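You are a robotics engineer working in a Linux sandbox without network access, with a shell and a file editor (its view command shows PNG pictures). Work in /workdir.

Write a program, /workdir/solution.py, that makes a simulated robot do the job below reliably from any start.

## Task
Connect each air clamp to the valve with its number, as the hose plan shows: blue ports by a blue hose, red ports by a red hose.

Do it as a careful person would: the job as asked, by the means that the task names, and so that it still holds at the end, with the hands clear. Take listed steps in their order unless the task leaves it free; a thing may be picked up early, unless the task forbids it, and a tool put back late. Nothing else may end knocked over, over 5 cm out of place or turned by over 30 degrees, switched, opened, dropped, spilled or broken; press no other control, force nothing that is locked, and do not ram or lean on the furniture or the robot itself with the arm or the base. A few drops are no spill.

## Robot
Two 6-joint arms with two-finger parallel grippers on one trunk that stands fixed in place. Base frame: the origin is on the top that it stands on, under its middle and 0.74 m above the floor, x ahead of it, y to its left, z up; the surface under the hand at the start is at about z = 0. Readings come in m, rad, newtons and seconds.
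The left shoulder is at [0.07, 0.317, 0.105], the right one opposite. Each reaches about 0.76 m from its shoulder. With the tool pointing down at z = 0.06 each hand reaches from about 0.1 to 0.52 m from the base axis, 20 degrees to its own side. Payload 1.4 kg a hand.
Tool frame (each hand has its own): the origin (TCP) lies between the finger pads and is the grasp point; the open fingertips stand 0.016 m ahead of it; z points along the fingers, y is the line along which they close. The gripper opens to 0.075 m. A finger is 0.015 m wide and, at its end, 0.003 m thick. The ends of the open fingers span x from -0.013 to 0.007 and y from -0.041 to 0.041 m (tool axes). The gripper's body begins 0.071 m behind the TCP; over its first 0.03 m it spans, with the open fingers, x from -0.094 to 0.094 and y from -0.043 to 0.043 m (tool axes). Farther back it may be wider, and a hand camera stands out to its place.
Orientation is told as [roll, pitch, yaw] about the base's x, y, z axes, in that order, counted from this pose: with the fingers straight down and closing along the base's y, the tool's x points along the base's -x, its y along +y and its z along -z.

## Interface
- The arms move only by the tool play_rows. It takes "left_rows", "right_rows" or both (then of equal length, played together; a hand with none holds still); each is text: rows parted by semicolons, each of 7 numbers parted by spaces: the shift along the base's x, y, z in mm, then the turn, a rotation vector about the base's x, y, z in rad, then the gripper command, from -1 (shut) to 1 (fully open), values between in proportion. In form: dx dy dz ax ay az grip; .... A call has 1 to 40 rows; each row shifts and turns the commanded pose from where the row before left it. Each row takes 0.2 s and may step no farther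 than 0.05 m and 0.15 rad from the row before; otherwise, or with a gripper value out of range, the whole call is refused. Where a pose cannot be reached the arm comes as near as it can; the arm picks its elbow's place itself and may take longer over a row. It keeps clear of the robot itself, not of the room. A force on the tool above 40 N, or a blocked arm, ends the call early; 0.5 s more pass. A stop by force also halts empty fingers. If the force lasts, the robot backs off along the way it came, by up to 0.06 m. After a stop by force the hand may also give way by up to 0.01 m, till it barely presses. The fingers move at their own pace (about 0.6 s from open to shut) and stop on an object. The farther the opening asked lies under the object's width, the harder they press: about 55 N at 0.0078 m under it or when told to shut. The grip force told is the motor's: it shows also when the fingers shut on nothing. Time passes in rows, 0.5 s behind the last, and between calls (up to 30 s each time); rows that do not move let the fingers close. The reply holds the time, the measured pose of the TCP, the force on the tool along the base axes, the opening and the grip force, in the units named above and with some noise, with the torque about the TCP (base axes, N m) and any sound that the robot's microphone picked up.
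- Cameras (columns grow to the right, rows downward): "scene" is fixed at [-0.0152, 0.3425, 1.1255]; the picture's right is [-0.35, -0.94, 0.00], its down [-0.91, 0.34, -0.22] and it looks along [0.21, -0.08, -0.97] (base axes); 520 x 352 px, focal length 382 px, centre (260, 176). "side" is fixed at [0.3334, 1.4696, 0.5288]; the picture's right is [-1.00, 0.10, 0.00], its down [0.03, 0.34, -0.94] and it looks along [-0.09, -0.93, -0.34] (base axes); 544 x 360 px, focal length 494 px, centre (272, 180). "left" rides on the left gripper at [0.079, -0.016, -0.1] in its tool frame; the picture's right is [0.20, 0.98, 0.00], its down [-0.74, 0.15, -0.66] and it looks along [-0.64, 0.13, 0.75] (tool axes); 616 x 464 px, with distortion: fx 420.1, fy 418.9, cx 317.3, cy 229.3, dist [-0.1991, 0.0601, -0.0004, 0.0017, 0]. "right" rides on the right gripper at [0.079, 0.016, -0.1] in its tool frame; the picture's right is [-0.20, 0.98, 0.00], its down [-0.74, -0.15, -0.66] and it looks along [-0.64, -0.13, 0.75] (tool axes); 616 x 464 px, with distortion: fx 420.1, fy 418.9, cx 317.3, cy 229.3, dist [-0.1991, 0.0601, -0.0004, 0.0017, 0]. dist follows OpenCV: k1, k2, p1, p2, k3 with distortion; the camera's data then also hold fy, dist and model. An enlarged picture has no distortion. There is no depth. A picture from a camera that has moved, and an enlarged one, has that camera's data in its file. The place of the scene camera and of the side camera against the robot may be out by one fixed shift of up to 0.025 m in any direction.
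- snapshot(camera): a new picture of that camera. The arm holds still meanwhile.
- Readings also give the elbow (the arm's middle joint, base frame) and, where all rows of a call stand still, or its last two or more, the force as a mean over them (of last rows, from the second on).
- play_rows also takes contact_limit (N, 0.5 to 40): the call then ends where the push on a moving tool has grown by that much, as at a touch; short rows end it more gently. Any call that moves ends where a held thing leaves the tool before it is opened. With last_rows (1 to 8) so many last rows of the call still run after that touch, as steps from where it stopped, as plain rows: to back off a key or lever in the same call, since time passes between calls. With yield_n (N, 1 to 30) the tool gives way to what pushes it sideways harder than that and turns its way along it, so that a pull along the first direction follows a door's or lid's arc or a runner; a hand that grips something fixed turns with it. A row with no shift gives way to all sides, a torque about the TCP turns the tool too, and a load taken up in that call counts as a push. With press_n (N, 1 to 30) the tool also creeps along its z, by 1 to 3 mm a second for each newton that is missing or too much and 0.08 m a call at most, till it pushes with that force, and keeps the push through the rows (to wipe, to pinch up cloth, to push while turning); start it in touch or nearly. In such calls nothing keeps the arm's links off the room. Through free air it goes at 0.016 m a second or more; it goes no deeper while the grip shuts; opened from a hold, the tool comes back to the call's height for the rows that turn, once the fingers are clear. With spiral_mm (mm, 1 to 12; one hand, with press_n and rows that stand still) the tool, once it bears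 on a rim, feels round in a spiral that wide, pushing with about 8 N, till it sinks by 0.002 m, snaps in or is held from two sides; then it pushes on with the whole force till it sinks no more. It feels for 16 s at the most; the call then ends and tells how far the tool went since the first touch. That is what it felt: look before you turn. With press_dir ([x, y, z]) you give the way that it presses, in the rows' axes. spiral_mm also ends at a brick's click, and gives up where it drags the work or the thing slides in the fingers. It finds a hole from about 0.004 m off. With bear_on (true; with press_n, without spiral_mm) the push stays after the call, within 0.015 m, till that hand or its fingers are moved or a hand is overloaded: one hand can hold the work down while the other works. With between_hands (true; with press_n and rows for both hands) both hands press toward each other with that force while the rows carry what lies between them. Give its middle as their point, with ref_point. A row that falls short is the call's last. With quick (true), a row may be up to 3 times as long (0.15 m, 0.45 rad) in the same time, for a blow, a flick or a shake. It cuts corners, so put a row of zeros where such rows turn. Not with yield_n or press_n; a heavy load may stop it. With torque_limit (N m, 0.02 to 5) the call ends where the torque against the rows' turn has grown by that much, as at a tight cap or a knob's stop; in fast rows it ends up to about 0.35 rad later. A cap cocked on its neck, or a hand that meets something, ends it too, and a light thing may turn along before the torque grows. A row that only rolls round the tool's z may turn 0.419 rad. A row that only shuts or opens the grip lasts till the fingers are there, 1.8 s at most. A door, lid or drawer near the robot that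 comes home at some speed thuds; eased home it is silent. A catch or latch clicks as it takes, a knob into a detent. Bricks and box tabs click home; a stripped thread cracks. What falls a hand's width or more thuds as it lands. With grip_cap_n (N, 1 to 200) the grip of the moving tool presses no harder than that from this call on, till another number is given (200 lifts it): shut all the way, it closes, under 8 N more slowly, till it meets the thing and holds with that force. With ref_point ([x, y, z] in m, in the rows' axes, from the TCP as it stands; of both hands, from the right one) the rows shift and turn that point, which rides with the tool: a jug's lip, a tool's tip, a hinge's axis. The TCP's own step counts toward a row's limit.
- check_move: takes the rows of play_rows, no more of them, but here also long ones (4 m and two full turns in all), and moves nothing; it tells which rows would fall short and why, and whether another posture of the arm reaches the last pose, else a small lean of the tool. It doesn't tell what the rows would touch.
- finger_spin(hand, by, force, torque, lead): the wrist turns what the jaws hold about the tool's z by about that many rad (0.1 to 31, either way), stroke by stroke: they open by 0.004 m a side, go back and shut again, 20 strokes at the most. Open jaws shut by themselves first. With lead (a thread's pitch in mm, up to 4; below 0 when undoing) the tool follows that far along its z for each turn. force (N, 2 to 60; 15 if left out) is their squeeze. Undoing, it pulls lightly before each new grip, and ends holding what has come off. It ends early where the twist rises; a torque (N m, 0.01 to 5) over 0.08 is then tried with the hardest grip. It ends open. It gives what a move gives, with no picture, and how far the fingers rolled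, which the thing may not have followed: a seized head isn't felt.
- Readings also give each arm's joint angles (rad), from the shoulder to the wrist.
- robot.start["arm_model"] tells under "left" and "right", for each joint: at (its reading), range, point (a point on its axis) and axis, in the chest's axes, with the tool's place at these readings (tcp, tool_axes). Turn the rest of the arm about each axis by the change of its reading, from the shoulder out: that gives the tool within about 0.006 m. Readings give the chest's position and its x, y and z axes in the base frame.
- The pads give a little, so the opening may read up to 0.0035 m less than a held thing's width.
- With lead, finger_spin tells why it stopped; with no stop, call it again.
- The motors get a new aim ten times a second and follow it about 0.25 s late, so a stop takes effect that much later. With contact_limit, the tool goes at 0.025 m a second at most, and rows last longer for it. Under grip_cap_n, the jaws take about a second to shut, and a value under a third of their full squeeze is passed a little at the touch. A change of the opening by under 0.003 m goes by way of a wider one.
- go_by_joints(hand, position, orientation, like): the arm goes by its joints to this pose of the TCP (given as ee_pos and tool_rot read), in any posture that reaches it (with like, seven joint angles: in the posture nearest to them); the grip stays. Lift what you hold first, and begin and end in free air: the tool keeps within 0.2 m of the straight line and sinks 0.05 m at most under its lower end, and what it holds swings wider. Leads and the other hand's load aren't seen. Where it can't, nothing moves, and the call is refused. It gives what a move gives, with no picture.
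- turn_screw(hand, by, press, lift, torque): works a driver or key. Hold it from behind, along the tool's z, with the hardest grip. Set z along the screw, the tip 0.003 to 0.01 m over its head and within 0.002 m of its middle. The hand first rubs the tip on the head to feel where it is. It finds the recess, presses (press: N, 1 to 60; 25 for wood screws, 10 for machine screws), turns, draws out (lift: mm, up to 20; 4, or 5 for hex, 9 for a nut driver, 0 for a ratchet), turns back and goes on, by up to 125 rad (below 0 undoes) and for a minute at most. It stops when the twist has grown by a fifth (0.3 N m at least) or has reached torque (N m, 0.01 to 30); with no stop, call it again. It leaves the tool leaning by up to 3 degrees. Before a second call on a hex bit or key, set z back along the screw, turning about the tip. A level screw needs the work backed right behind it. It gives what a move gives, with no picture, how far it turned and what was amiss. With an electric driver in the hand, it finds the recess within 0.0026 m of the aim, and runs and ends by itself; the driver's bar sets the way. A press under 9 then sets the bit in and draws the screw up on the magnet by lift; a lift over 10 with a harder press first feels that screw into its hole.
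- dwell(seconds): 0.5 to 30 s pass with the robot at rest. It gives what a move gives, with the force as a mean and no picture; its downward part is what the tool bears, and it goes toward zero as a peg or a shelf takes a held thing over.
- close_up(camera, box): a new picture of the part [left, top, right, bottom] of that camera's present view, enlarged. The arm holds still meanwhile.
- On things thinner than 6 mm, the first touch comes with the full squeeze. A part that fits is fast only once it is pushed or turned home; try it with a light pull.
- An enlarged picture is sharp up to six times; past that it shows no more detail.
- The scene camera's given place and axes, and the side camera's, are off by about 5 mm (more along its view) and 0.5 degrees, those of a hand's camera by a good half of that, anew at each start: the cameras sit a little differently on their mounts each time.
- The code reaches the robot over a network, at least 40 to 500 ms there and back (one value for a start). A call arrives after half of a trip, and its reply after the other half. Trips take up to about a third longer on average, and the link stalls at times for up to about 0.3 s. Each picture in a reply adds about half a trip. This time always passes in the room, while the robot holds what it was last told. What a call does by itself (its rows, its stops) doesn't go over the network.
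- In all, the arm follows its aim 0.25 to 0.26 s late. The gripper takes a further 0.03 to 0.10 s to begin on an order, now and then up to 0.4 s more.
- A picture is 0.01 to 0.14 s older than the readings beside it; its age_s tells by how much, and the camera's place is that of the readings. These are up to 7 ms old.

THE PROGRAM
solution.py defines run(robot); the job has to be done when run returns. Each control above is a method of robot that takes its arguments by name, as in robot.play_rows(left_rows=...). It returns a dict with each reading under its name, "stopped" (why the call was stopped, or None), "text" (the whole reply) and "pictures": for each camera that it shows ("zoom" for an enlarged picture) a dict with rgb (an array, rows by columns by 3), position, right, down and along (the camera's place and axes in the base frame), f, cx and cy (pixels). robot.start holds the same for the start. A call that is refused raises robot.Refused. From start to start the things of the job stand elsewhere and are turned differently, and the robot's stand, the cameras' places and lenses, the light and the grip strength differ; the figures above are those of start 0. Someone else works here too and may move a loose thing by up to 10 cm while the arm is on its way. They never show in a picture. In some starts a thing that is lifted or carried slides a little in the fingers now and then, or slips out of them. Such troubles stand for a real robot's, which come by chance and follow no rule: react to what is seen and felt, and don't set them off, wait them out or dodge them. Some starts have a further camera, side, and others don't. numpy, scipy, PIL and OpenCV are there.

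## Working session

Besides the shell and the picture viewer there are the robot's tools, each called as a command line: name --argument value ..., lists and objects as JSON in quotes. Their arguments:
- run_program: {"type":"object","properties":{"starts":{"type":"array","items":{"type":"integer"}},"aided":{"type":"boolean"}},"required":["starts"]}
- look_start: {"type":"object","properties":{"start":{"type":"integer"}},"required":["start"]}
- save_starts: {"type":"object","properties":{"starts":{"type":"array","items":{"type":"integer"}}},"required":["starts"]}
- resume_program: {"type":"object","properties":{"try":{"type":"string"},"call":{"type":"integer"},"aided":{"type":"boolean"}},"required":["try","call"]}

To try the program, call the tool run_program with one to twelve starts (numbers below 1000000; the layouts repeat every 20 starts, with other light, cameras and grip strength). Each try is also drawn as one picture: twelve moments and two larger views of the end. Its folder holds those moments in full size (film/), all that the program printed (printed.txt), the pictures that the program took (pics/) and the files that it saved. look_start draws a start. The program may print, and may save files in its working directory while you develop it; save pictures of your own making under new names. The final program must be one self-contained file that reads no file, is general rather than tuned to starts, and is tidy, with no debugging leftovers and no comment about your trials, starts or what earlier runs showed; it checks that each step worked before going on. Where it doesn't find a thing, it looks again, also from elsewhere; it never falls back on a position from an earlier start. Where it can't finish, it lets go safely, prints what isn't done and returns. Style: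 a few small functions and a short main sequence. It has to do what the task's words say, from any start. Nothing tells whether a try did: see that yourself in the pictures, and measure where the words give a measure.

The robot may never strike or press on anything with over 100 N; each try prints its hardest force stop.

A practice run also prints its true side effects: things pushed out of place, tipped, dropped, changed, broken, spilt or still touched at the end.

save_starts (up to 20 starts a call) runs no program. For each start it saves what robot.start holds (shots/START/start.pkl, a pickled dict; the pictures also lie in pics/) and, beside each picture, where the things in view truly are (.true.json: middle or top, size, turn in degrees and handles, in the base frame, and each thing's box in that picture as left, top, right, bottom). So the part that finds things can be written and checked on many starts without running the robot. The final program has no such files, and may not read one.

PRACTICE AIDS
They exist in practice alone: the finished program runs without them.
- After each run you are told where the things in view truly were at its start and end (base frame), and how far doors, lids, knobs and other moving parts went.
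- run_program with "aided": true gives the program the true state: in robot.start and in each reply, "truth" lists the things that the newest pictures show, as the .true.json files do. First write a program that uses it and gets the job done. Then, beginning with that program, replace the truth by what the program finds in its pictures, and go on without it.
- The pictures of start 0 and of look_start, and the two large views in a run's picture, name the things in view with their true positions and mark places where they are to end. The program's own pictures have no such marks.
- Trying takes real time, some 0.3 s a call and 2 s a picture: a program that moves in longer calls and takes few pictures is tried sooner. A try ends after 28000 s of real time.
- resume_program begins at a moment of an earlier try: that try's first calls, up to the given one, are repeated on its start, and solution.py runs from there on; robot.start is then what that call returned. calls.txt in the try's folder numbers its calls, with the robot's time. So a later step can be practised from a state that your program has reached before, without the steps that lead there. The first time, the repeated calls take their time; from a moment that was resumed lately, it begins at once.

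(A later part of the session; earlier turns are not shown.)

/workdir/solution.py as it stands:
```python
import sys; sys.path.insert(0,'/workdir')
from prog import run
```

```bash
cd /workdir && ls && cat build.sh && wc src/* && cat src/a_core.py
```

```text
__pycache__
aim.py
ba.py
ba2.py
ba3.py
build.sh
cal.py
cal2.py
dev.py
kin.py
last.sh
lg.sh
lib.py
limit.txt
mont.py
pf.py
pics
piv.py
prog.py
refus.py
resume.txt
rs.py
runs
sag.py
sag2.py
shots
sm.py
solution.py
src
src_old1
src_old2
st1.py
st2.py
st3.py
st4.py
st5.py
st6.py
st7.py
start0
t1.py
t10.py
t11.py
t12.py
t13.py
t14.py
t15.py
t16.py
t17.py
t2.py
t3.py
t4.py
t5.py
t6.py
t7.py
t8.py
t9.py
tmp
#!/bin/bash
# build.sh [final]
cd /workdir
cat src/*.py > prog.py
if [ "$1" = final ]; then grep -v '#D$' prog.py > solution.py
else (echo "import sys; sys.path.insert(0,'/workdir')"; echo "from ${1:-prog} import run") > solution.py; fi
python3 -c "import prog"
  326  2239 16637 src/a_core.py
  110   734  5681 src/b_calib.py
  108   915  6460 src/c_plugs.py
  281  2131 15006 src/d_steps.py
   50   193  1727 src/z_main.py
  875  6212 45511 total
"""Connects the four air clamps to their valves, with the left arm and its hand camera.

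A lying plug is taken with the fingers leaning toward its tip. Leaning the other way, they hold it
upright and push it into its port till it clicks. Places are in the fixture's frame: the origin is on the
table under its middle, x points to the valves. Lengths are in metres, angles in radians.
"""
from collections import namedtuple
from itertools import combinations

import cv2
import numpy as np
from scipy import ndimage
from scipy.optimize import least_squares
from scipy.spatial.transform import Rotation
import dev  #D

X, Y, UP = np.eye(3)
DEG = np.pi / 180

# The fixture: its ports and its solids (x range, |y| range, top).
TOP = 0.044
PORTS = {}
for n, (clamp_x, clamp_side) in enumerate([(0.01, 1), (-0.09, 1), (-0.09, -1), (0.01, -1)], 1):
    for tone, valve_x, clamp_y in (("blue", 0.111, 0.127), ("red", 0.144, 0.16)):
        PORTS["valve", n, tone] = np.array([valve_x, (2.5 - n) * 0.064, TOP])
        PORTS["clamp", n, tone] = np.array([clamp_x, clamp_side * clamp_y, TOP])
SOLIDS = [(-0.15, 0.17, 0, 0.19, 0.012), (-0.135, 0.055, 0, 0.065, 0.032), (0.074, 0.158, 0, 0.12, TOP),
          (-0.019, 0.034, 0.073, 0.179, TOP), (-0.119, -0.065, 0.073, 0.179, TOP),
          (0.012, 0.028, 0.04, 0.097, 0.062), (-0.088, -0.072, 0.04, 0.097, 0.062)]

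# A plug: half the length and the radius of its sleeve, its nut, and its tip from the sleeve's middle.
SLEEVE, SLEEVE_R, NUT, NUT_R, TIP, DEPTH = 0.01, 0.0066, 0.007, 0.0075, 0.03, 0.0125

# The hand, in tool axes: the middle of the pads, the open fingertips, and points on its hull.
PAD, CORNERS = np.array([0, 0, 0.01]), np.array([(x, y, 0.0157) for x in (-0.008, 0.007) for y in (-0.012, 0.012)])
STIFFNESS = np.array([200, 180, 180, 14, 15, 15])
FINGERTIPS = np.array([[0.007, -0.0392, 0.0157], [0.007, 0.0392, 0.0157]])
HULL = np.array([np.linspace((x0, y * w0 + off, z0), (x1, y * w1 + off, z1), 5) for y in (-1, 0, 1) for x0, w0, z0, x1, w1, z1, off in [
    (-0.018, 0.014, 0, -0.094, 0.043, -0.05, 0), (0.007, 0.013, -0.005, 0.012, 0.036, -0.055, 0),
    (0.02, 0.043, -0.071, 0.035, 0.035, -0.19, 0), (-0.09, 0.043, -0.08, -0.04, 0.035, -0.19, 0),
    (0.04, 0.004, -0.12, 0.094, 0.011, -0.097, -0.016), (0.094, 0.011, -0.097, 0.11, 0.011, -0.11, -0.016)]]).reshape(-1, 3)

# The hoses in the order of work, and places on one side of the fixture from which to look for their plugs.
HOSES = [(n, colour) for n in (1, 2, 4, 3) for colour in ("red", "blue")]
LOOKOUTS = np.array([(0.11, 0.27), (0, 0.27), (-0.12, 0.24), (-0.22, 0.17), (0.1, 0.1), (-0.06, 0.1), (0.2, 0.34), (0.05, 0.42), (-0.15, 0.38)])

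# The best heading of the hand at each port (degrees), and the level at which it comes there.
HEADING = {"clamp": {1: 235, 2: 250, 3: 130, 4: 125}, "valve": {1: 225, 2: 190, 3: 170, 4: 135}}
LEVEL = {"clamp": 0.15, "valve": 0.2}
LEAN = 33 * DEG
PAINT, BRASS = False, True
Plug = namedtuple("Plug", "colour centre axis")


class Failed(Exception):
    """A step did not work."""


def unit(v):
    return v / np.linalg.norm(v, axis=-1, keepdims=True)


def dot(a, b):
    return (a * b).sum(-1)


def wrap(angle):
    return (angle + np.pi) % (2 * np.pi) - np.pi


def azimuth(v):
    return np.arctan2(v[..., 1], v[..., 0])


def turn(axis, angle=1.0):
    return Rotation.from_rotvec(np.asarray(angle)[..., None] * axis).as_matrix()


def attitude(heading, lean=0.0, tilt=0.0):
    """Tool axes with the camera's side toward heading, the fingers leaning that way and tilted across it."""
    heading, lean, tilt = np.broadcast_arrays(heading, lean, tilt)
    return turn(UP, heading - np.pi) @ turn(X, tilt) @ turn(Y, lean) @ np.diag([-1.0, 1, -1])


def height(points, margin=0.0):
    """How high the fixture and the hose plan behind it stand at these places."""
    x, y = points[..., 0], np.abs(points[..., 1])
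    top = np.clip(1.3 * (x + margin - 0.18), 0, 0.23) * (y < 0.215 + margin)
    for x0, x1, y0, y1, z in SOLIDS:
        top = np.maximum(top, z * ((x > x0 - margin) & (x < x1 + margin) & (y > y0 - margin) & (y < y1 + margin)))
    return top


def clearance(p, R, filled, margin):
    """The least height of the hand's hull over the fixture and the plugs that stand in the filled ports."""
    hull = p[..., None, :] + HULL @ np.swapaxes(R, -1, -2)
    top = height(hull, margin)
    for key in filled:
        top = np.maximum(top, 0.09 * (np.linalg.norm((hull - PORTS[key])[..., :2], axis=-1) < 0.006 + margin))
    return (hull[..., 2] - top).min(-1)


def reading(reply):
    return np.array(reply["left_ee_pos"]), Rotation.from_euler("xyz", reply["left_tool_rot"]).as_matrix() * [-1, 1, -1]


class Chain:
    """Closed-form kinematics of the left arm, in the base frame."""

    def __init__(self, start):
        model, chest = start["arm_model"]["left"], np.array(start["chest position"])
        self.at, self.range, point, axis = (np.delete(model[k], 2, 0) for k in ("at", "range", "point", "axis"))
        self.point, self.axis = P, A = point + chest, unit(axis)
        self.tcp, self.R = model["tcp"] + chest, Rotation.from_matrix(np.transpose(model["tool_axes"])).as_matrix()
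        wrist = P[4] + A[4] * dot(P[5] - P[4], A[4])
        self.wrist = (wrist - self.tcp) @ self.R
        self.link = dot(P[3] - wrist, A[4]), dot(P[3] - wrist, np.cross(A[4], A[3]))
        self.lengths = np.linalg.norm(P[2] - P[1]), np.linalg.norm(P[3] - P[2])
        self.zero = np.zeros(6)
        self.zero = self.at - self.joints(self.tcp, self.R)

    def joints(self, p, R):
        """Joint angles for tool poses."""
        wrist, x, z = p + R @ self.wrist, R[..., 0], R[..., 2]
        out = unit((wrist - self.point[0]) * [1, 1, 0])
        side = np.cross(UP, out)
        yaw_axis = unit(np.cross(z, side))
        forearm_end = wrist + self.link[0] * yaw_axis + self.link[1] * np.cross(yaw_axis, side)
        r = dot(forearm_end - self.point[0], out) - np.linalg.norm((self.point[1] - self.point[0])[:2])
        h, (a, b) = forearm_end[..., 2] - self.point[1, 2], self.lengths
        elbow = np.arccos(np.clip((r * r + h * h - a * a - b * b) / (2 * a * b), -1, 1))
        upper = np.arctan2(r, h) - np.arctan2(b * np.sin(elbow), a + b * np.cos(elbow))
        return self.zero + np.stack([azimuth(out) * self.axis[0, 2], upper, elbow,
                                     np.arctan2(-yaw_axis[..., 2], dot(yaw_axis, out)) - upper - elbow,
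                                     np.arcsin(dot(z, side).clip(-1, 1)),
                                     np.arctan2(dot(np.cross(z, yaw_axis), x), -dot(yaw_axis, x))], -1)

    def pose(self, q):
        p, R = self.tcp, self.R
        for i in range(5, -1, -1):
            T = turn(self.axis[i], q[..., i] - self.at[i])
            p, R = self.point[i] + (T @ (p - self.point[i])[..., None])[..., 0], T @ R
        return p, R


class View:
    """A picture of the hand camera, with the camera's place and axes."""

    def __init__(self, picture, eye, axes):
        self.picture, self.rgb, self.eye, self.axes = picture, picture["rgb"], eye, axes
        self.focal = np.array([picture["f"], picture.get("fy", picture["f"])])
        self.centre = np.array([picture["cx"], picture["cy"]])

    def project(self, points):
        local = (points - self.eye) @ self.axes
        xy = (local[..., :2] / np.maximum(local[..., 2:], 1e-3)).clip(-2, 2)
        k1, k2, p1, p2 = self.picture.get("dist", np.zeros(4))[:4]
        r2, shear = dot(xy, xy)[..., None], np.array([p2, p1])
        return (xy * (1 + k1 * r2 + k2 * r2 * r2 + 2 * dot(xy, shear)[..., None]) + r2 * shear) * self.focal + self.centre

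    def colours(self, pixels):
        return cv2.remap(self.rgb, pixels.astype(np.float32), None, cv2.INTER_LINEAR)

    def patch(self, middle, half, step, across=X, down=Y):
        """The picture laid on a square in space: its colours and the places that they belong to."""
        s = np.arange(-half, half + step / 2, step)
        places = middle + s[None, :, None] * across + s[:, None, None] * down
        return self.colours(self.project(places)), places

    def along_ray(self, point, z):
        """The place at height z that is seen in line with point."""
        return self.eye + (point - self.eye) * (z - self.eye[2]) / (point[2] - self.eye[2])


class Arm:
    """The left arm. Its errors are six joint offsets, its camera's turn and shift, and the fixture's place and turn."""

    def __init__(self, robot):
        self.robot, self.chain, self.errors, self.gain = robot, Chain(robot.start), np.zeros(16), np.ones(3, np.float32)
        self.rings, self.tips, self.opening, self.held, self.filled, self.loose = [], None, 0.075, None, set(), []
        self.heard = set()
        p, R = reading(robot.start)
        self.camera = camera = robot.start["pictures"]["left"]
        self.mount = (camera["position"] - p) @ R, R.T @ np.stack([camera[k] for k in ("right", "down", "along")], 1)
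        self.note(robot.start)

    def note(self, reply):
        self.q, self.width = self.chain.joints(*reading(reply)), reply["left_gripper_width"]
        self.heard |= {sound for sound in ("snap", "pop") for line in reply["text"].split("\n") if "heard" in line and sound in line}
        return reply

    def pose(self, q=None, errors=None):
        """The tool's true place and axes."""
        q, errors = self.q if q is None else q, self.errors if errors is None else errors
        (p, R), T = self.chain.pose(q + errors[:6]), turn(UP, errors[15])
        return (p - errors[12:15]) @ T, T.T @ R

    def joints(self, p, R):
        """Joint angles for true tool poses, and how far they keep from the joints' ends, full stretch and the arm's own foot."""
        T, (low, high) = turn(UP, self.errors[15]), self.chain.range.T
        q = self.chain.joints(p @ T.T + self.errors[12:15], T @ R) - self.errors[:6]
        aloof = [2 * (np.linalg.norm((p + R @ part - self.shoulder)[..., :2], axis=-1) - 0.105) for part in (self.mount[0], self.chain.wrist)]
        return q, np.min([(q - low).min(-1), (high - q).min(-1), 0.5 * (q[..., 2] - 0.45), *aloof], 0)

    @property
    def shoulder(self):
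        return (self.chain.point[0] - self.errors[12:15]) @ turn(UP, self.errors[15])

    def posture(self, p, R, level=0.0):
        """Joint angles for the pose, raised to the level, with the fingers leaning outward as little as the arm needs."""
        rise, lean = (v.ravel() for v in np.meshgrid(np.linspace(max(level - p[2], 0), 0, 6), np.arange(50) * DEG))
        side = np.cross(UP, unit((p - self.shoulder) * [1, 1, 0]))
        q, margin = self.joints(p + rise[:, None] * UP, turn(side, -lean) @ R)
        return q[np.argmin(lean - 20 * rise + 20 * np.maximum(0.04 - margin, 0))]

    def lens(self, errors=None):
        """The camera's true place and axes on the tool."""
        errors = self.errors if errors is None else errors
        return self.mount[0] + errors[9:12], turn(errors[6:9]) @ self.mount[1]

    def view(self, picture, q=None, errors=None):
        (p, R), (eye, axes) = self.pose(q, errors), self.lens(errors)
        return View(picture, p + R @ eye, R @ axes)

    def look(self, points=None):
        """A new picture, enlarged round the points if there are any."""
        if points is None:
            reply = self.robot.snapshot(camera="left")
        else:
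            size, pixels = np.array(self.camera["rgb"].shape[1::-1]), self.view(self.camera).project(points)
            half = size / 2 * np.clip((np.ptp(pixels, axis=0) / size).max(), 1 / 4, 1)
            middle = np.clip((pixels.max(0) + pixels.min(0)) / 2, half, size - half)
            reply = self.robot.close_up(camera="left", box=[int(v) for v in (*(middle - half), *(middle + half))])
        picture = reply["pictures"]["left" if points is None else "zoom"]
        dev.seen(self, reply)  #D
        return self.view(dict(picture, rgb=cv2.GaussianBlur(picture["rgb"] * self.gain, (0, 0), 0.8 if points is not None else 0.4)))

    def play(self, rows, **options):
        grip = self.opening / 0.0375 - 1
        text = ";".join(" ".join(f"{v:.4f}" for v in (*row, grip)) for row in rows)
        reply = self.note(self.robot.play_rows(left_rows=text, **options))
        dev.played(self, rows, options, reply)  #D
        if self.held and self.width < NUT_R:
            self.held = None
            raise Failed("the plug slipped out of the fingers")
        return reply

    def grip(self, opening, **options):
        self.opening, self.held = opening, None if opening else self.held
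        return self.play(np.zeros((1, 6)), **options)

    def follow(self, stops, step=0.04, start=None, **options):
        """Goes by the joints through these postures."""
        path = [self.q if start is None else start]
        for q in stops:
            p, R = self.chain.pose(np.linspace(path[-1], q, 21))
            effort = max(np.linalg.norm(np.diff(p, axis=0), axis=1).max() / step,
                         Rotation.from_matrix(R[1:] @ R[:-1].transpose(0, 2, 1)).magnitude().max() / 0.14)
            path += list(np.linspace(path[-1], q, int(20 * effort) + 2)[1:])
        p, R = self.chain.pose(np.array(path))
        rows = np.c_[np.diff(p, axis=0) * 1000, Rotation.from_matrix(R[1:] @ R[:-1].transpose(0, 2, 1)).as_rotvec()]
        for first in range(0, len(rows), 40):
            reply = self.play(rows[first:first + 40], **options)
            if reply["stopped"]:
                break
        dev.followed(self, path, reply, start)  #D
        return reply

    def move(self, p, R, **options):
        return self.follow([self.posture(p, R)], **options)

    def shift(self, by, **options):
        p, R = self.pose()
        return self.move(p + by, R, **options)

    def touch_down(self, p, R):
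        """Lowers the tool to a little under the pose, till it bears on something near it."""
        for limit in (6, 9, 12):
            if not self.move(p - 0.008 * UP, R, contact_limit=limit)["stopped"] or self.pose()[0][2] < p[2] + 0.004:
                break

    def push(self, p, R, force, step=0.003):
        """Aims past the pose by as much as the soft joints give way under this force."""
        place, axes = self.pose(self.q + 1e-4 * np.eye(7, 6, -1))
        pads = place + axes @ PAD
        aim, before = self.joints(p, R)[0] + (pads[1:] - pads[0]) @ force / 1e-4 / STIFFNESS, self.aim
        self.aim = aim
        return self.follow([aim], step, before)

    def settle(self, p, R):
        """Goes to the pose, again and again while the soft joints leave the tool short of it."""
        for _ in range(4):
            if self.move(p, R, step=0.01)["stopped"]:
                raise Failed("the hand met something")
            if np.linalg.norm(self.pose()[0] - p) < 0.0012:
                break

    def travel(self, p, R, level=0.19):
        """Goes up to the level, across, and down to the pose."""
        stops = [self.posture(*self.pose(), level), self.posture(p, R, level), self.posture(p, R)]
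        if self.follow(stops)["stopped"] or np.abs(self.q - stops[-1]).max() > 0.15:
            raise Failed("the arm was stopped on its way")

    def strain(self, p, R, room=0.005):
        """A cost for poses: small where arm and hand have room to spare, endless where they have none."""
        margin, (tight, wide) = self.joints(p, R)[1], (clearance(p, R, self.filled, beside) > room for beside in (0.008, 0.014))
        return np.where((margin > 0.05) & tight, 0.02 / np.maximum(margin, 0.05) + 0.6 * ~wide, np.inf)

    def choose(self, p, R, cost, room=0.005):
        """The cheapest of these poses that the arm can take with room round the hand, or None."""
        cost = cost + self.strain(p, R, room)
        return (p[cost.argmin()], R[cost.argmin()]) if cost.min() < np.inf else None

    def look_at(self, place, distance=0.3, heading=None, lean=None):
        """Brings the camera over the place, looking as steeply as it can unless an attitude is wanted."""
        headings, leans, tilts = DEG * np.mgrid[0:360:15, -30:41:10, -30:31:15].reshape(3, -1)
        R, (eye, axes) = attitude(headings, leans, tilts), self.lens()
        ray = R @ axes @ unit(np.array([0, -0.2, 1]))
        p = place - distance * ray - R @ eye
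        cost = 3 * ray[:, 2] + 0.1 * np.abs(self.joints(p, R)[0] - self.q).max(1) + 100 * np.maximum(0.12 - p[:, 2], 0)
        if heading is not None:
            cost += 5 * (np.abs(wrap(headings - heading)) + np.abs(leans - lean) + np.abs(tilts))
        pose = self.choose(p, R, cost, 0.04)
        if pose:
            self.travel(*pose)
        return self.look()
```

```bash
cd /workdir && cat src/d_steps.py
```

```text
def ball(centre, radius):
    return centre + radius * np.r_[np.eye(3), -np.eye(3)]


def apart(a, b):
    return np.linalg.norm(a.centre - b.centre)


def side_of(key):
    return np.sign(2.5 - key[1])


def swivel(held):
    """The angle of a held plug against the fingers: positive with its tip on the camera's side."""
    return np.arctan2(held.axis[0], held.axis[2])


def loose_plugs(arm, view, middle, half, colour):
    """The plugs of this colour in the picture that stand in no port."""
    plugs = []
    for plug in spot_plugs(view, middle, half, colour):
        seated = [PORTS[key] + 0.016 * UP for key in arm.filled if key[2] == colour]
        if all(np.linalg.norm(view.along_ray(plug.centre, place[2]) - place) > 0.012 for place in seated):
            ray = np.array([view.along_ray(plug.centre, z) for z in np.arange(0.07, 0.006, -0.001)])
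            plugs.append(plug._replace(centre=ray[np.argmax(ray[:, 2] < height(ray) + NUT_R + 0.0005)]))
    return plugs


def survey(arm, key, first):
    """Looks over a port's side of the table from one place after another. Gives the plugs of its colour seen so far."""
    side, arm.loose = side_of(key), []
    for middle in sorted(np.c_[LOOKOUTS * [1, side], np.zeros(len(LOOKOUTS))], key=lambda place: np.linalg.norm(place - first)):
        view = arm.look_at(middle, 0.35)
        dev.save("survey", view.rgb)  #D
        for plug in loose_plugs(arm, view, middle, 0.25, "blue") + loose_plugs(arm, view, middle, 0.25, "red"):
            if side * plug.centre[1] > -0.1 * (height(plug.centre) > 0) and all(apart(plug, other) > 0.012 + 0.01 * (plug.colour == other.colour) for other in arm.loose):
                arm.loose.append(plug)
        dev.log("survey", " ".join("%s(%.0f,%.0f,%.0f)%.0f" % (p.colour[0], *(p.centre * 1000), np.degrees(azimuth(p.axis))) for p in arm.loose))  #D
        yield [plug for plug in arm.loose if plug.colour == key[2]]


def find_plugs(arm, key, spares):
    """The loose plugs of the hose for this port. The side's other hose of that colour is kept in spares for the nearer clamp."""
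    kind, n, colour = key
    row = side_of(key) * 0.25 * Y
    spare = spares.setdefault((side_of(key), colour), row + np.outer([-0.04, 0], X) + {"blue": -0.2, "red": 0.18}[colour] * X)
    if n in (2, 3):
        first = spare.mean(0) if kind == "clamp" else row - 0.07 * X
        return next((plugs for plugs in survey(arm, key, first) if plugs), [])

    def mismatch(pair):
        a, b = pair
        return abs(apart(a, b) - 0.04) + 0.02 * np.linalg.norm(a.axis - b.axis) + 0.1 * np.linalg.norm(a.centre + b.centre - spare.sum(0))
    for plugs in survey(arm, key, row + 0.4 * spare.mean(0) * X):
        if len(plugs) >= (4 if kind == "clamp" else 3):
            pair = min(combinations(plugs, 2), key=mismatch)
            spare[:] = [plug.centre for plug in pair]
            return [plug for plug in plugs if all(plug is not other for other in pair)]
    return [plug for plug in plugs if np.linalg.norm(spare - plug.centre, axis=1).min() > 0.13]


def seat(R):
    """How a plug that lies on the ground comes to sit between fingers that touch the ground beside it."""
    down = -R[..., 2, :]
    axis = unit(np.cross(Y, down))
    return Plug(None, UP * (((down @ CORNERS.T).max(-1) - NUT_R) / down[..., 2])[..., None] + 0.003 * axis, axis)


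def grasp_pose(arm, plug):
    """A pose that takes the plug by its sleeve, as well in line with it and leaning as far toward its tip as the hand can."""
    skews, leans, tilts = DEG * np.mgrid[-65:66:5, -47.5:33:5, -30:31:10].reshape(3, -1)
    R = attitude(azimuth(plug.axis) + skews, leans, tilts)
    p = plug.centre - np.einsum("nij,nj->ni", R, seat(R).centre) + 0.008 * np.sin(skews)[:, None] ** 2 * R[:, :, 0] * [1, 1, 0]
    cost = np.abs(skews) + 4 * skews ** 2 + 3 * np.abs(tilts) - 0.5 * leans - 0.6 * (leans > 25 * DEG)
    return arm.choose(p, R, cost - 0.2 * R[:, :, 0] @ arm.pose()[1][:, 0])


def measure_lying(arm, plug):
    """Looks closely at a plug that lies in view."""
    view = arm.look(ball(plug.centre, 0.05))
    near = loose_plugs(arm, view, plug.centre, 0.045, plug.colour)
    dev.dump("lying", (view.picture, view.eye, view.axes, plug, dev.S["truth"], arm.errors))  #D
    if not near:
        dev.save("gone", view.rgb)  #D
        raise Failed("the plug is not where it was")
    guess = min(near, key=lambda other: apart(other, plug))
    guesses = [guess._replace(axis=unit(guess.axis + slope * UP)) for slope in (0, -0.5, 0.5)]
    plug, support = fit_plug(view, guesses, plug_outline, lambda c, a: np.c_[(c - guess.centre) / [0.01, 0.01, 0.002], a[:, 2] / 0.1])
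    dev.log("lying", plug.centre * 1000, plug.axis, support, dev.truth(arm, plug))  #D
    return plug if support > 0.35 else guess


def measure_held(arm, points=np.zeros((0, 3))):
    """Measures how the plug sits between the fingers. The picture also shows the points."""
    (p, R), (eye, axes), held = arm.pose(), arm.lens(), arm.held
    view, across = arm.look(np.r_[ball(p + R @ (held.centre + 0.005 * X), 0.03), points]), np.cross(Y, held.axis)
    dev.dump("held", (view.picture, *arm.lens(), held, dev.S["truth"], arm.errors, arm.pose()))  #D
    guesses = [held._replace(axis=turn(Y, change * DEG) @ held.axis) for change in (0, -20, 20)]
    seen, support = fit_plug(View(view.picture, eye, axes), guesses, held_outline, lambda c, a: np.c_[
        (c - held.centre * [1, 0, 1]) / [0.005, 0.001, 0.005], (c - held.centre) @ across / 0.0005, a[:, 1] / 0.02])
    dev.log("held", seen.centre * 1000, "phi %.0f was %.0f" % (np.degrees(swivel(seen)), np.degrees(swivel(held))), "support", support, dev.truth(arm, seen, True))  #D
    if support < 0.25:
        raise Failed("the plug is not seen between the fingers")
    arm.held = seen._replace(axis=held.axis if abs(swivel(seen) - swivel(held)) < 3 * DEG else seen.axis)
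    return view


def rake(arm, p, R):
    """Draws what lies between the open fingers away from the edge on which one of them stands."""
    across = unit(R[:, 1] * [1, 1, 0])
    away = min(across, -across, key=lambda way: height(p + 0.015 * way, 0.005) - 0.001 * way @ p)
    arm.shift(0.01 * away - 0.003 * UP, step=0.004)
    arm.move(p + 0.03 * away, R, step=0.004)


def take(arm, colour, R):
    """Shuts the fingers on the plug that lies between them, lifts it and sees how it sits."""
    arm.grip(0)
    if not 0.011 < arm.width < 0.0165:
        raise Failed("the fingers did not close on the plug")
    arm.held = seat(R)._replace(colour=colour)
    arm.shift(0.04 * UP, step=0.02)
    measure_held(arm)


def pick(arm, plug):
    """Takes a lying plug by its sleeve and lifts it."""
    arm.opening, looks = 0.04, 0
    while True:
        pose, (here, axes) = grasp_pose(arm, plug), arm.pose()
        if not pose or looks > 3:
            raise Failed("the plug is out of reach")
        p, R = pose
        near = np.linalg.norm(here - p) < 0.07 and Rotation.from_matrix(R @ axes.T).magnitude() < 15 * DEG
        if near and looks:
            break
        arm.travel(p + 0.035 * UP, R, level=0 if near else 0.19)
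        plug, looks = measure_lying(arm, plug), looks + 1
    skew = np.arcsin(abs(plug.axis @ R[:, 1]))
    arm.opening = min(2 * SLEEVE_R / np.cos(skew) + 0.015 * np.tan(skew) + 0.008, 0.075)
    arm.settle(p + 0.015 * UP, R)
    arm.touch_down(p, R)
    dev.log("touch", (arm.pose()[0] - p) * 1000, arm.pose()[0][2] * 1000, "skew %.0f lean %.0f tilt %.0f" % (np.degrees(skew), *np.degrees(np.arcsin(R[2, :2]))))  #D
    if arm.pose()[0][2] > p[2] + 0.006:
        rake(arm, p, R)
        raise Failed("a finger could not get down beside the plug")
    take(arm, plug.colour, R)


def well_held(arm):
    """Whether the plug sits so between the fingers that it can be pushed into a port."""
    axis, offset = arm.held.axis, arm.held.centre - seat(attitude(0.0, LEAN)).centre
    return arm.width > 0.0125 and 45 * DEG < swivel(arm.held) < 65 * DEG and abs(offset @ axis) < 0.005 and abs(offset @ np.cross(Y, axis)) < 0.003


def set_down(arm, key):
    """Lays the held plug flat on a free spot of the table where it can be taken well. Gives its place and its heading."""
    held, (here, axes) = arm.held, arm.pose()
    x, y, headings = np.mgrid[-0.2:0.15:0.02, 0.22:0.39:0.02, 0:2 * np.pi:10 * DEG].reshape(3, -1)
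    spots, ways = np.c_[x, side_of(key) * y, np.full(len(x), NUT_R)], turn(UP, headings) @ X
    flat, leaning = attitude(headings, np.clip(93 * DEG - swivel(held), -40 * DEG, LEAN)), attitude(headings, LEAN)
    cost = 12 * np.linalg.norm(spots - here, axis=1) + np.abs(wrap(headings - azimuth(axes @ held.axis)))
    cost += 100 * (height(spots + 0.02 * ways, 0.015) + height(spots - 0.02 * ways, 0.015))
    for other in arm.loose:
        cost += sum(60 * np.maximum(0.045 - np.linalg.norm(spots - back * ways - other.centre, axis=1), 0) for back in (0, 0.05, 0.1))
    if key[0] == "valve":
        cost += 50 * np.maximum(np.linalg.norm(spots - PORTS["clamp", key[1], key[2]], axis=1) - 0.26, 0)
    pose = arm.choose(spots - flat @ held.centre + 0.003 * UP, flat, cost + arm.strain(spots - leaning @ seat(leaning[0]).centre, leaning))
    if not pose:
        raise Failed("there is no room to set the plug down")
    p, R = pose
    arm.travel(p + 0.017 * UP, R, level=0.07 if abs(here[1]) > 0.2 else 0.18)
    arm.touch_down(p - 0.003 * UP, R)
    dev.log("set down", p * 1000, "h%.0f" % np.degrees(azimuth(R[:, 0])), (arm.pose()[0] - p) * 1000)  #D
    arm.grip(0.018)
    return (arm.pose()[0] + R @ held.centre) * [1, 1, 0] + NUT_R * UP, R


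def reseat(arm, key):
    """Takes a better hold of the plug: it lies between the open fingers while they lean over."""
    colour = arm.held.colour
    spot, flat = set_down(arm, key)
    attitudes = attitude(azimuth(flat[:, 0]), np.linspace(np.arcsin(flat[2, 0]), LEAN, 6))
    places = [spot - R @ seat(R).centre for R in attitudes]
    arm.follow([arm.posture(p + 0.004 * UP, R) for p, R in zip(places, attitudes)])
    arm.touch_down(places[-1], attitudes[-1])
    dev.log("reseat", (arm.pose()[0] - places[-1]) * 1000)  #D
    take(arm, colour, attitudes[-1])


def port_attitude(arm, key, shunned):
    """The hand's attitude at a port: leaning so that the held plug stands as upright as there is room for."""
    held = arm.held
    headings, leans = DEG * np.mgrid[0:360:5, 20:61:2.5].reshape(2, -1)
    R, tilts = attitude(headings, -leans), swivel(held) - leans
    p = PORTS[key] + (TIP - DEPTH) * UP - R @ held.centre
    cost = 4 * np.abs(tilts - 4 * DEG) + 100 * (tilts > 12 * DEG) + 0.7 * np.abs(wrap(headings - HEADING[key[0]][key[1]] * DEG))
    cost += sum(2 * np.exp(-(wrap(headings - heading) / 0.4) ** 2) for heading in shunned)
    pose = arm.choose(p, R, np.where(arm.joints(p - 0.05 * R[:, :, 2], R)[1] > 0.03, cost, np.inf), 0.008)
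    if not pose or (pose[1] @ held.axis)[2] > -np.cos(12.5 * DEG):
        raise Failed("the port is out of reach with the plug held like this")
    return pose[1]


def standing(arm, key):
    """How high the plug in this port stands over its seat, and the share of its outline that the picture bears out."""
    view = arm.look(ball(PORTS[key] + 0.015 * UP, 0.03))
    port = fit_ring(view, key)[0]
    home = port + (TIP - DEPTH) * UP
    guesses = [Plug(key[2], home + rise * UP, -UP) for rise in (0, 0.006)]
    plug, support = fit_plug(view, guesses, held_outline if arm.held else plug_outline, lambda c, a: np.c_[(c - home) / [0.001, 0.001, 0.01], a[:, :2] / 0.07])
    dev.log("gap" if arm.held else "standing", key, (plug.centre - home) * 1000, support, dev.true_plug(arm, port))  #D
    return plug.centre[2] - home[2], support


def enter(arm, port, R):
    """Sets the plug's tip onto the port and presses lightly. Tells whether it went in."""
    tip = arm.held.centre + TIP * arm.held.axis
    p, axis = port - R @ tip, R @ arm.held.axis
    arm.settle(p - 0.005 * axis, R)
    arm.aim = arm.q
    arm.off = lambda: (arm.pose()[0] - p) @ attitude(azimuth(R[:, 0])) * [1000, 1000, -1000]  #D
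    dev.log("before", arm.off())  #D
    arm.push(p + 0.002 * axis, R, 0 * axis)
    dev.log("near", arm.off())  #D
    arm.push(arm.pose()[0], R, 5 * axis)
    dev.log("caught", arm.off())  #D
    arm.push(arm.pose()[0], R, -9 * UP, step=0.005)
    dev.log("press 9", arm.off(), dev.true_plug(arm, port))  #D
    return arm.pose()[0][2] < p[2] - 0.0055


def press_home(arm, key, R):
    """Pushes the entered plug home, harder and rocking it if it binds. Tells whether it clicked or is seen to be home."""
    tip, arm.heard = arm.held.centre + TIP * arm.held.axis, set()
    place = (arm.pose()[0] + R @ tip) * [1, 1, 0] + (TOP - DEPTH) * UP
    for force, rock, sway in ((16, 0, 0), (21, 0, 0), (24, -2, 0), (24, 2, 3), (24, 1, -3)):
        A = R @ turn(Y, rock * DEG) @ turn(np.cross(Y, arm.held.axis), sway * DEG)
        stopped = arm.push(place - A @ tip, A, -force * UP, step=0.005)["stopped"]
        dev.log("press", force, rock, sway, arm.off(), arm.heard, dev.true_plug(arm, PORTS[key]))  #D
        if stopped or "snap" in arm.heard or (arm.pose()[0] + A @ tip)[2] > TOP - 0.01:
            break
    if not stopped:
        arm.push(place - A @ tip, A, -4 * UP, step=0.02)
    if "snap" in arm.heard:
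        return True
    gap, support = standing(arm, key)
    return gap < 0.0015 and support > 0.4


def insert(arm, key):
    """Brings the held plug to its port, pushes it home and lets go. Tells whether its hold was good enough for that."""
    shunned, R, sweep = [], None, 0.04
    for ahead in (0.001, 0.001, 0, -0.001, 0.002, 0.001, -0.002, 0.003):
        if not well_held(arm):
            return False
        before, R = R, port_attitude(arm, key, shunned)
        p = PORTS[key] + 0.014 * UP - R @ (arm.held.centre + TIP * arm.held.axis)
        if before is None or abs(wrap(azimuth(R[:, 0]) - azimuth(before[:, 0]))) > 0.3:
            arm.travel(p - sweep * R[:, 2] + (0.04 - sweep) * UP, R, level=LEVEL[key[0]])
        arm.settle(p, R)
        port, sight = fit_ring(measure_held(arm, ball(PORTS[key], 0.02)), key)
        dev.log("ring", key, "h%.0f b%.0f" % (np.degrees(azimuth(R[:, 0])), np.degrees(np.arcsin(R[2, 0]))), (port - PORTS[key]) * 1000, sight)  #D
        if sight < 0.4 and len(shunned) < 2:
            shunned.append(azimuth(R[:, 0]))
        elif well_held(arm) and (R @ arm.held.axis)[2] < -np.cos(13 * DEG):
            entered = enter(arm, (port if sight > 0.25 else PORTS[key]) + ahead * unit(R[:, 0] * [1, 1, 0]), R)
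            if entered and press_home(arm, key, R):
                arm.filled.add(key)
                arm.grip(0.026)
                arm.shift(-0.05 * R[:, 2], step=0.02)
                standing(arm, key)
                return True
            dev.log("MISSED")  #D
            arm.shift(0.03 * UP, step=0.01)
            measure_held(arm)
            if entered or ahead < 0:
                R, sweep = None, 0.02 - sweep
    raise Failed("the plug did not click in")
```

```bash
cd /workdir && cat src/z_main.py dev.py sm.py
```

```text
def connect(arm, key, spares):
    """Fetches a plug of the right hose and pushes it into this port."""
    arm.grip(0.075)
    plugs = find_plugs(arm, key, spares)
    if not plugs:
        raise Failed("its plug was not found")
    plug = max(plugs, key=lambda plug: plug.centre[0] + bool(grasp_pose(arm, plug)))
    arm.loose = [other for other in arm.loose if other is not plug]
    pick(arm, plug)
    for _ in range(4):
        if insert(arm, key):
            return
        reseat(arm, key)
    raise Failed("its plug does not sit well between the fingers")


def let_go(arm, key):
    """Frees the hand after a failed step."""
    try:
        if arm.held:
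            set_down(arm, key)
    except Failed:
        pass
    arm.grip(0.03)
    arm.shift(0.04 * UP)


def run(robot):
    arm, spares = dev.resume(robot, Arm, calibrate)
    for key in [(kind, n, colour) for n, colour in HOSES for kind in ("clamp", "valve")]:
        for _ in range(5):
            if key not in arm.filled:
                dev.checkpoint(arm, spares, key)  #D
                try:
                    connect(arm, key, spares)
                except Failed as reason:
                    dev.log("FAILED", key, reason)  #D
                    dev.side(arm, True)  #D
                    let_go(arm, key)
        if key[0] == "valve":  #D
            dev.save("top", arm.look_at(np.array([0.02, 0.05 * side_of(key), 0.05]), 0.4).rgb)  #D
            dev.side(arm, True)  #D
        if key not in arm.filled or len(arm.filled) >= dev.LIMIT:
            break
    print("stopped at", key, len(arm.filled))
    dev.save("top", arm.look_at(np.array([0, 0.0, 0.05]), 0.42).rgb)  #D
    dev.judge(arm, PORTS)  #D
    dev.side(arm, True)  #D
"""development logging"""
import numpy as np, cv2, pickle, os, time
np.set_printoptions(suppress=True,linewidth=200,precision=2)
S=dict(calls=0,t=0,truth=[],n=0)
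def fmt(a):
    if isinstance(a,np.ndarray): return np.array2string(a,precision=2 if np.abs(a).max()<10 else 1,separator=' ')
    if isinstance(a,float): return '%.2f'%a
    return str(a)
def log(*a):
    with open('log.txt','a') as f: f.write('%4d %6.1f '%(S['calls'],S['t'])+' '.join(fmt(x) for x in a)+'\n')
def seen(arm,reply):
    S['calls']+=1; S['t']=reply.get('time',S['t'])
    if 'left_ee_pos' in reply: arm.note(reply)
    if 'heard' in reply['text']: log('HEARD',[l for l in reply['text'].split('\n') if 'heard' in l])
    S['truth']=reply.get('truth',[])
def played(arm,rows,options,r):
    S['calls']+=1; S['t']=r['time']; p,R=arm.pose()
    extra=[l[:140] for l in r['text'].split('\n') if not l.startswith(('time','stops so','stopped','left_','right_','chest','left joints'))]
    hd=np.degrees(np.arctan2(-R[0,1],R[1,1])); hd=(180+hd)%360
    log('   .',len(rows),'p',p*1000,'h%.0f b%.0f'%(hd,np.degrees(np.arcsin(R[2,0]))),'F',r['left_force'],'M',r['left_moment'],'w%.1f g%.0f'%(arm.width*1000,r['left_grip_force']),options or '',(r['stopped'] or '')[:90],' | '.join(extra))
def save(name,im):
    os.makedirs('dbg',exist_ok=True); cv2.imwrite('dbg/%04d_%s.jpg'%(S['calls'],name),np.clip(im,0,255).astype(np.uint8)[:,:,::-1])
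def dump(name,obj):
    os.makedirs('dbg',exist_ok=True); pickle.dump(obj,open('dbg/%04d_%s.pkl'%(S['calls'],name),'wb'))
def state(arm):
    pickle.dump({k:v for k,v in arm.__dict__.items() if k not in('robot','off')},open('state.pkl','wb'))
def drawfit(view,c,A,outline,support,name='fit'):
    im=np.clip(view.rgb*1.3,0,255).astype(np.uint8).copy()
    for p in view.project(c+outline((view.eye-c)@A)[0]@A.T): cv2.circle(im,tuple(int(v) for v in p.round()),1,(0,255,0),-1)
    for p in S.get('edges',[]) if S.get('offline') else []: cv2.circle(im,tuple(int(v) for v in p.round()),2,(255,0,255),-1)
    cv2.putText(im,'%d s%.2f'%(S['calls'],support),(5,im.shape[0]-8),0,0.7,(255,255,0),2)
    S['im']=im
    if not S.get('offline'): save(name,im)
def truth(arm,plug,held=False):
    T=[t for t in S['truth'] if 'plug' in t['name']]
    if not T: return ''
    c,a=plug.centre,plug.axis
    if held: p,R=arm.pose(); c,a=p+R@c,R@a
    e=arm.errors; k=np.array([[np.cos(e[15]),-np.sin(e[15]),0],[np.sin(e[15]),np.cos(e[15]),0],[0,0,1]]); w=k@c+e[12:15]
    t=min(T,key=lambda t:np.linalg.norm(t['centre']-w))
    return 'TRUE %s yaw %s tilt %s | true-mine %s mine %s'%(t['centre'],t.get('yaw'),t.get('tilt'),fmt((t['centre']-w-0.0065*(k@a))*1000),'%.0f/%.0f'%(np.degrees(np.arctan2(a[1],a[0])+e[15])-90,np.degrees(np.arccos(-a[2]))))
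def side(arm,wide=False):
    cams=S['cams']
    for name in (('side','scene') if wide else ('side',)):
        if name not in cams: continue
        c=cams[name]; X=(np.array([0,0,0.05]) if wide else arm.pose()[0])+arm.errors[12:15]; d=X-c['position']; z=d@c['along']
        u=np.array([d@c['right']/z*c['f']+c['cx'],d@c['down']/z*c['f']+c['cy']]); h=c['f']*(0.24 if wide else 0.06)/z; H,W=c['rgb'].shape[:2]
        box=[max(0,u[0]-1.5*h),max(0,u[1]-h),min(W,u[0]+1.5*h),min(H,u[1]+h)]
        try: r=arm.robot.close_up(camera=name,box=[int(b) for b in box])
        except Exception as e: continue
        S['calls']+=1; save(name+('W' if wide else ''),r['pictures']['zoom']['rgb'])
LIMIT=int(open('/workdir/limit.txt').read())
def checkpoint(arm,spares,key):
    log('=====',key); os.makedirs('ck',exist_ok=True)
    pickle.dump(({k:v for k,v in arm.__dict__.items() if k not in('robot','off')},spares,{k:S[k] for k in('calls','t','cams')}),open('ck/%04d.pkl'%S['calls'],'wb'))
def resume(robot,Arm,calibrate):
    S['aided']='truth' in robot.start
    if robot.start['time']>1:
        d,spares,s=pickle.load(open('/workdir/'+open('/workdir/resume.txt').read().strip(),'rb')); arm=Arm.__new__(Arm); arm.__dict__.update(d); arm.robot=robot; S.update(s)
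        return arm,spares
    S['cams']=robot.start['pictures']; arm=Arm(robot); calibrate(arm)
    return arm,{}
def true_plug(arm,near):
    """true sleeve centre (fixture frame), tilt; aided only"""
    if not S.get('aided'): return None
    r=arm.robot.snapshot(camera='left'); seen(arm,r); e=arm.errors; K=np.array([[np.cos(e[15]),-np.sin(e[15]),0],[np.sin(e[15]),np.cos(e[15]),0],[0,0,1]])
    T=[t for t in r['truth'] if 'plug' in t['name']]
    if not T: return None
    t=min(T,key=lambda t:np.linalg.norm(t['centre']-(K@near+e[12:15])))
    return '%s tilt %s'%(fmt((K.T@(t['centre']-e[12:15]))*1000),t['tilt'])

def followed(arm,path,reply,start):
    with open('moves.txt','a') as f: f.write(' '.join('%.5f'%v for v in (S['calls'],bool(reply['stopped']),start is not None,*path[0],*path[-2],*path[-1],*arm.q))+'\n')
def judge(arm,PORTS):
    if not S.get('aided'): return
    T=[]
    for cam in ('scene','left'):
        T2=arm.robot.snapshot(camera=cam)['truth']
        if len(T2)>len(T): T=T2
    o=np.array([0.355,0.25,0]); hoses=[]
    for t in T:
        if t['name'].endswith('clamp hose'): hoses.append([t['name'][0]])
        elif 'plug' in t['name'] and hoses:
            c=np.array(t['centre']); k=min(PORTS,key=lambda k:np.linalg.norm(PORTS[k]+o-c)); d=np.linalg.norm((PORTS[k]+o-c)[:2])
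            hoses[-1].append('%s%d%s:%.0f'%(k[0][0],k[1],k[2][0],c[2]*1000) if d<0.006 else '(%.0f,%.0f,%.0f)'%tuple((c-o)*1000))
    print(' | '.join(' '.join(h) for h in hoses))
import sys,glob,re
for run in sorted(glob.glob('/workdir/runs/%s*'%sys.argv[1])):
    try: L=[l for l in open(run+'/log.txt')]
    except: continue
    out=[];cur=None
    for l in L:
        w=l.split()
        if len(w)<3: continue
        if w[2]=='=====':
            k=re.findall(r"'(\w)\w+', (\d), '(\w)",l)[0]; k=''.join(k)
            if k!=cur: out.append(' '+k+'@'+w[0]+':'); cur=k
        elif not out: continue
        elif w[2]=='touch':
            sk=float(l.split('skew')[1].split()[0]); out[-1]+='p' if sk<20 else 'P'
        elif w[2]=='reseat': out[-1]+='r'
        elif w[2]=='MISSED': out[-1]+='m'
        elif w[2]=='press' and w[3]=='19' : out[-1]+='^'
        elif w[2]=='standing':
            z=float(re.findall(r'\[([^\]]*)\]',l)[0].split()[2]); out[-1]+='=' if z<2.5 else '=!%.0f'%z
        elif w[2]=='FAILED': out[-1]+='[%s]'%' '.join(l.split(')')[1].split()[-4:])
        if 'heard: ' in l and 'pop' in l: out[-1]+='<POP%s>'%w[0]
        if 'passed its limit' in l or 'blocked' in l: out[-1]+='<STOP%s>'%w[0]
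        if 'thud' in l: out[-1]+='<thud>'
    print(run.split('/')[-1],L[-1].split()[1]+'s',''.join(out))
```

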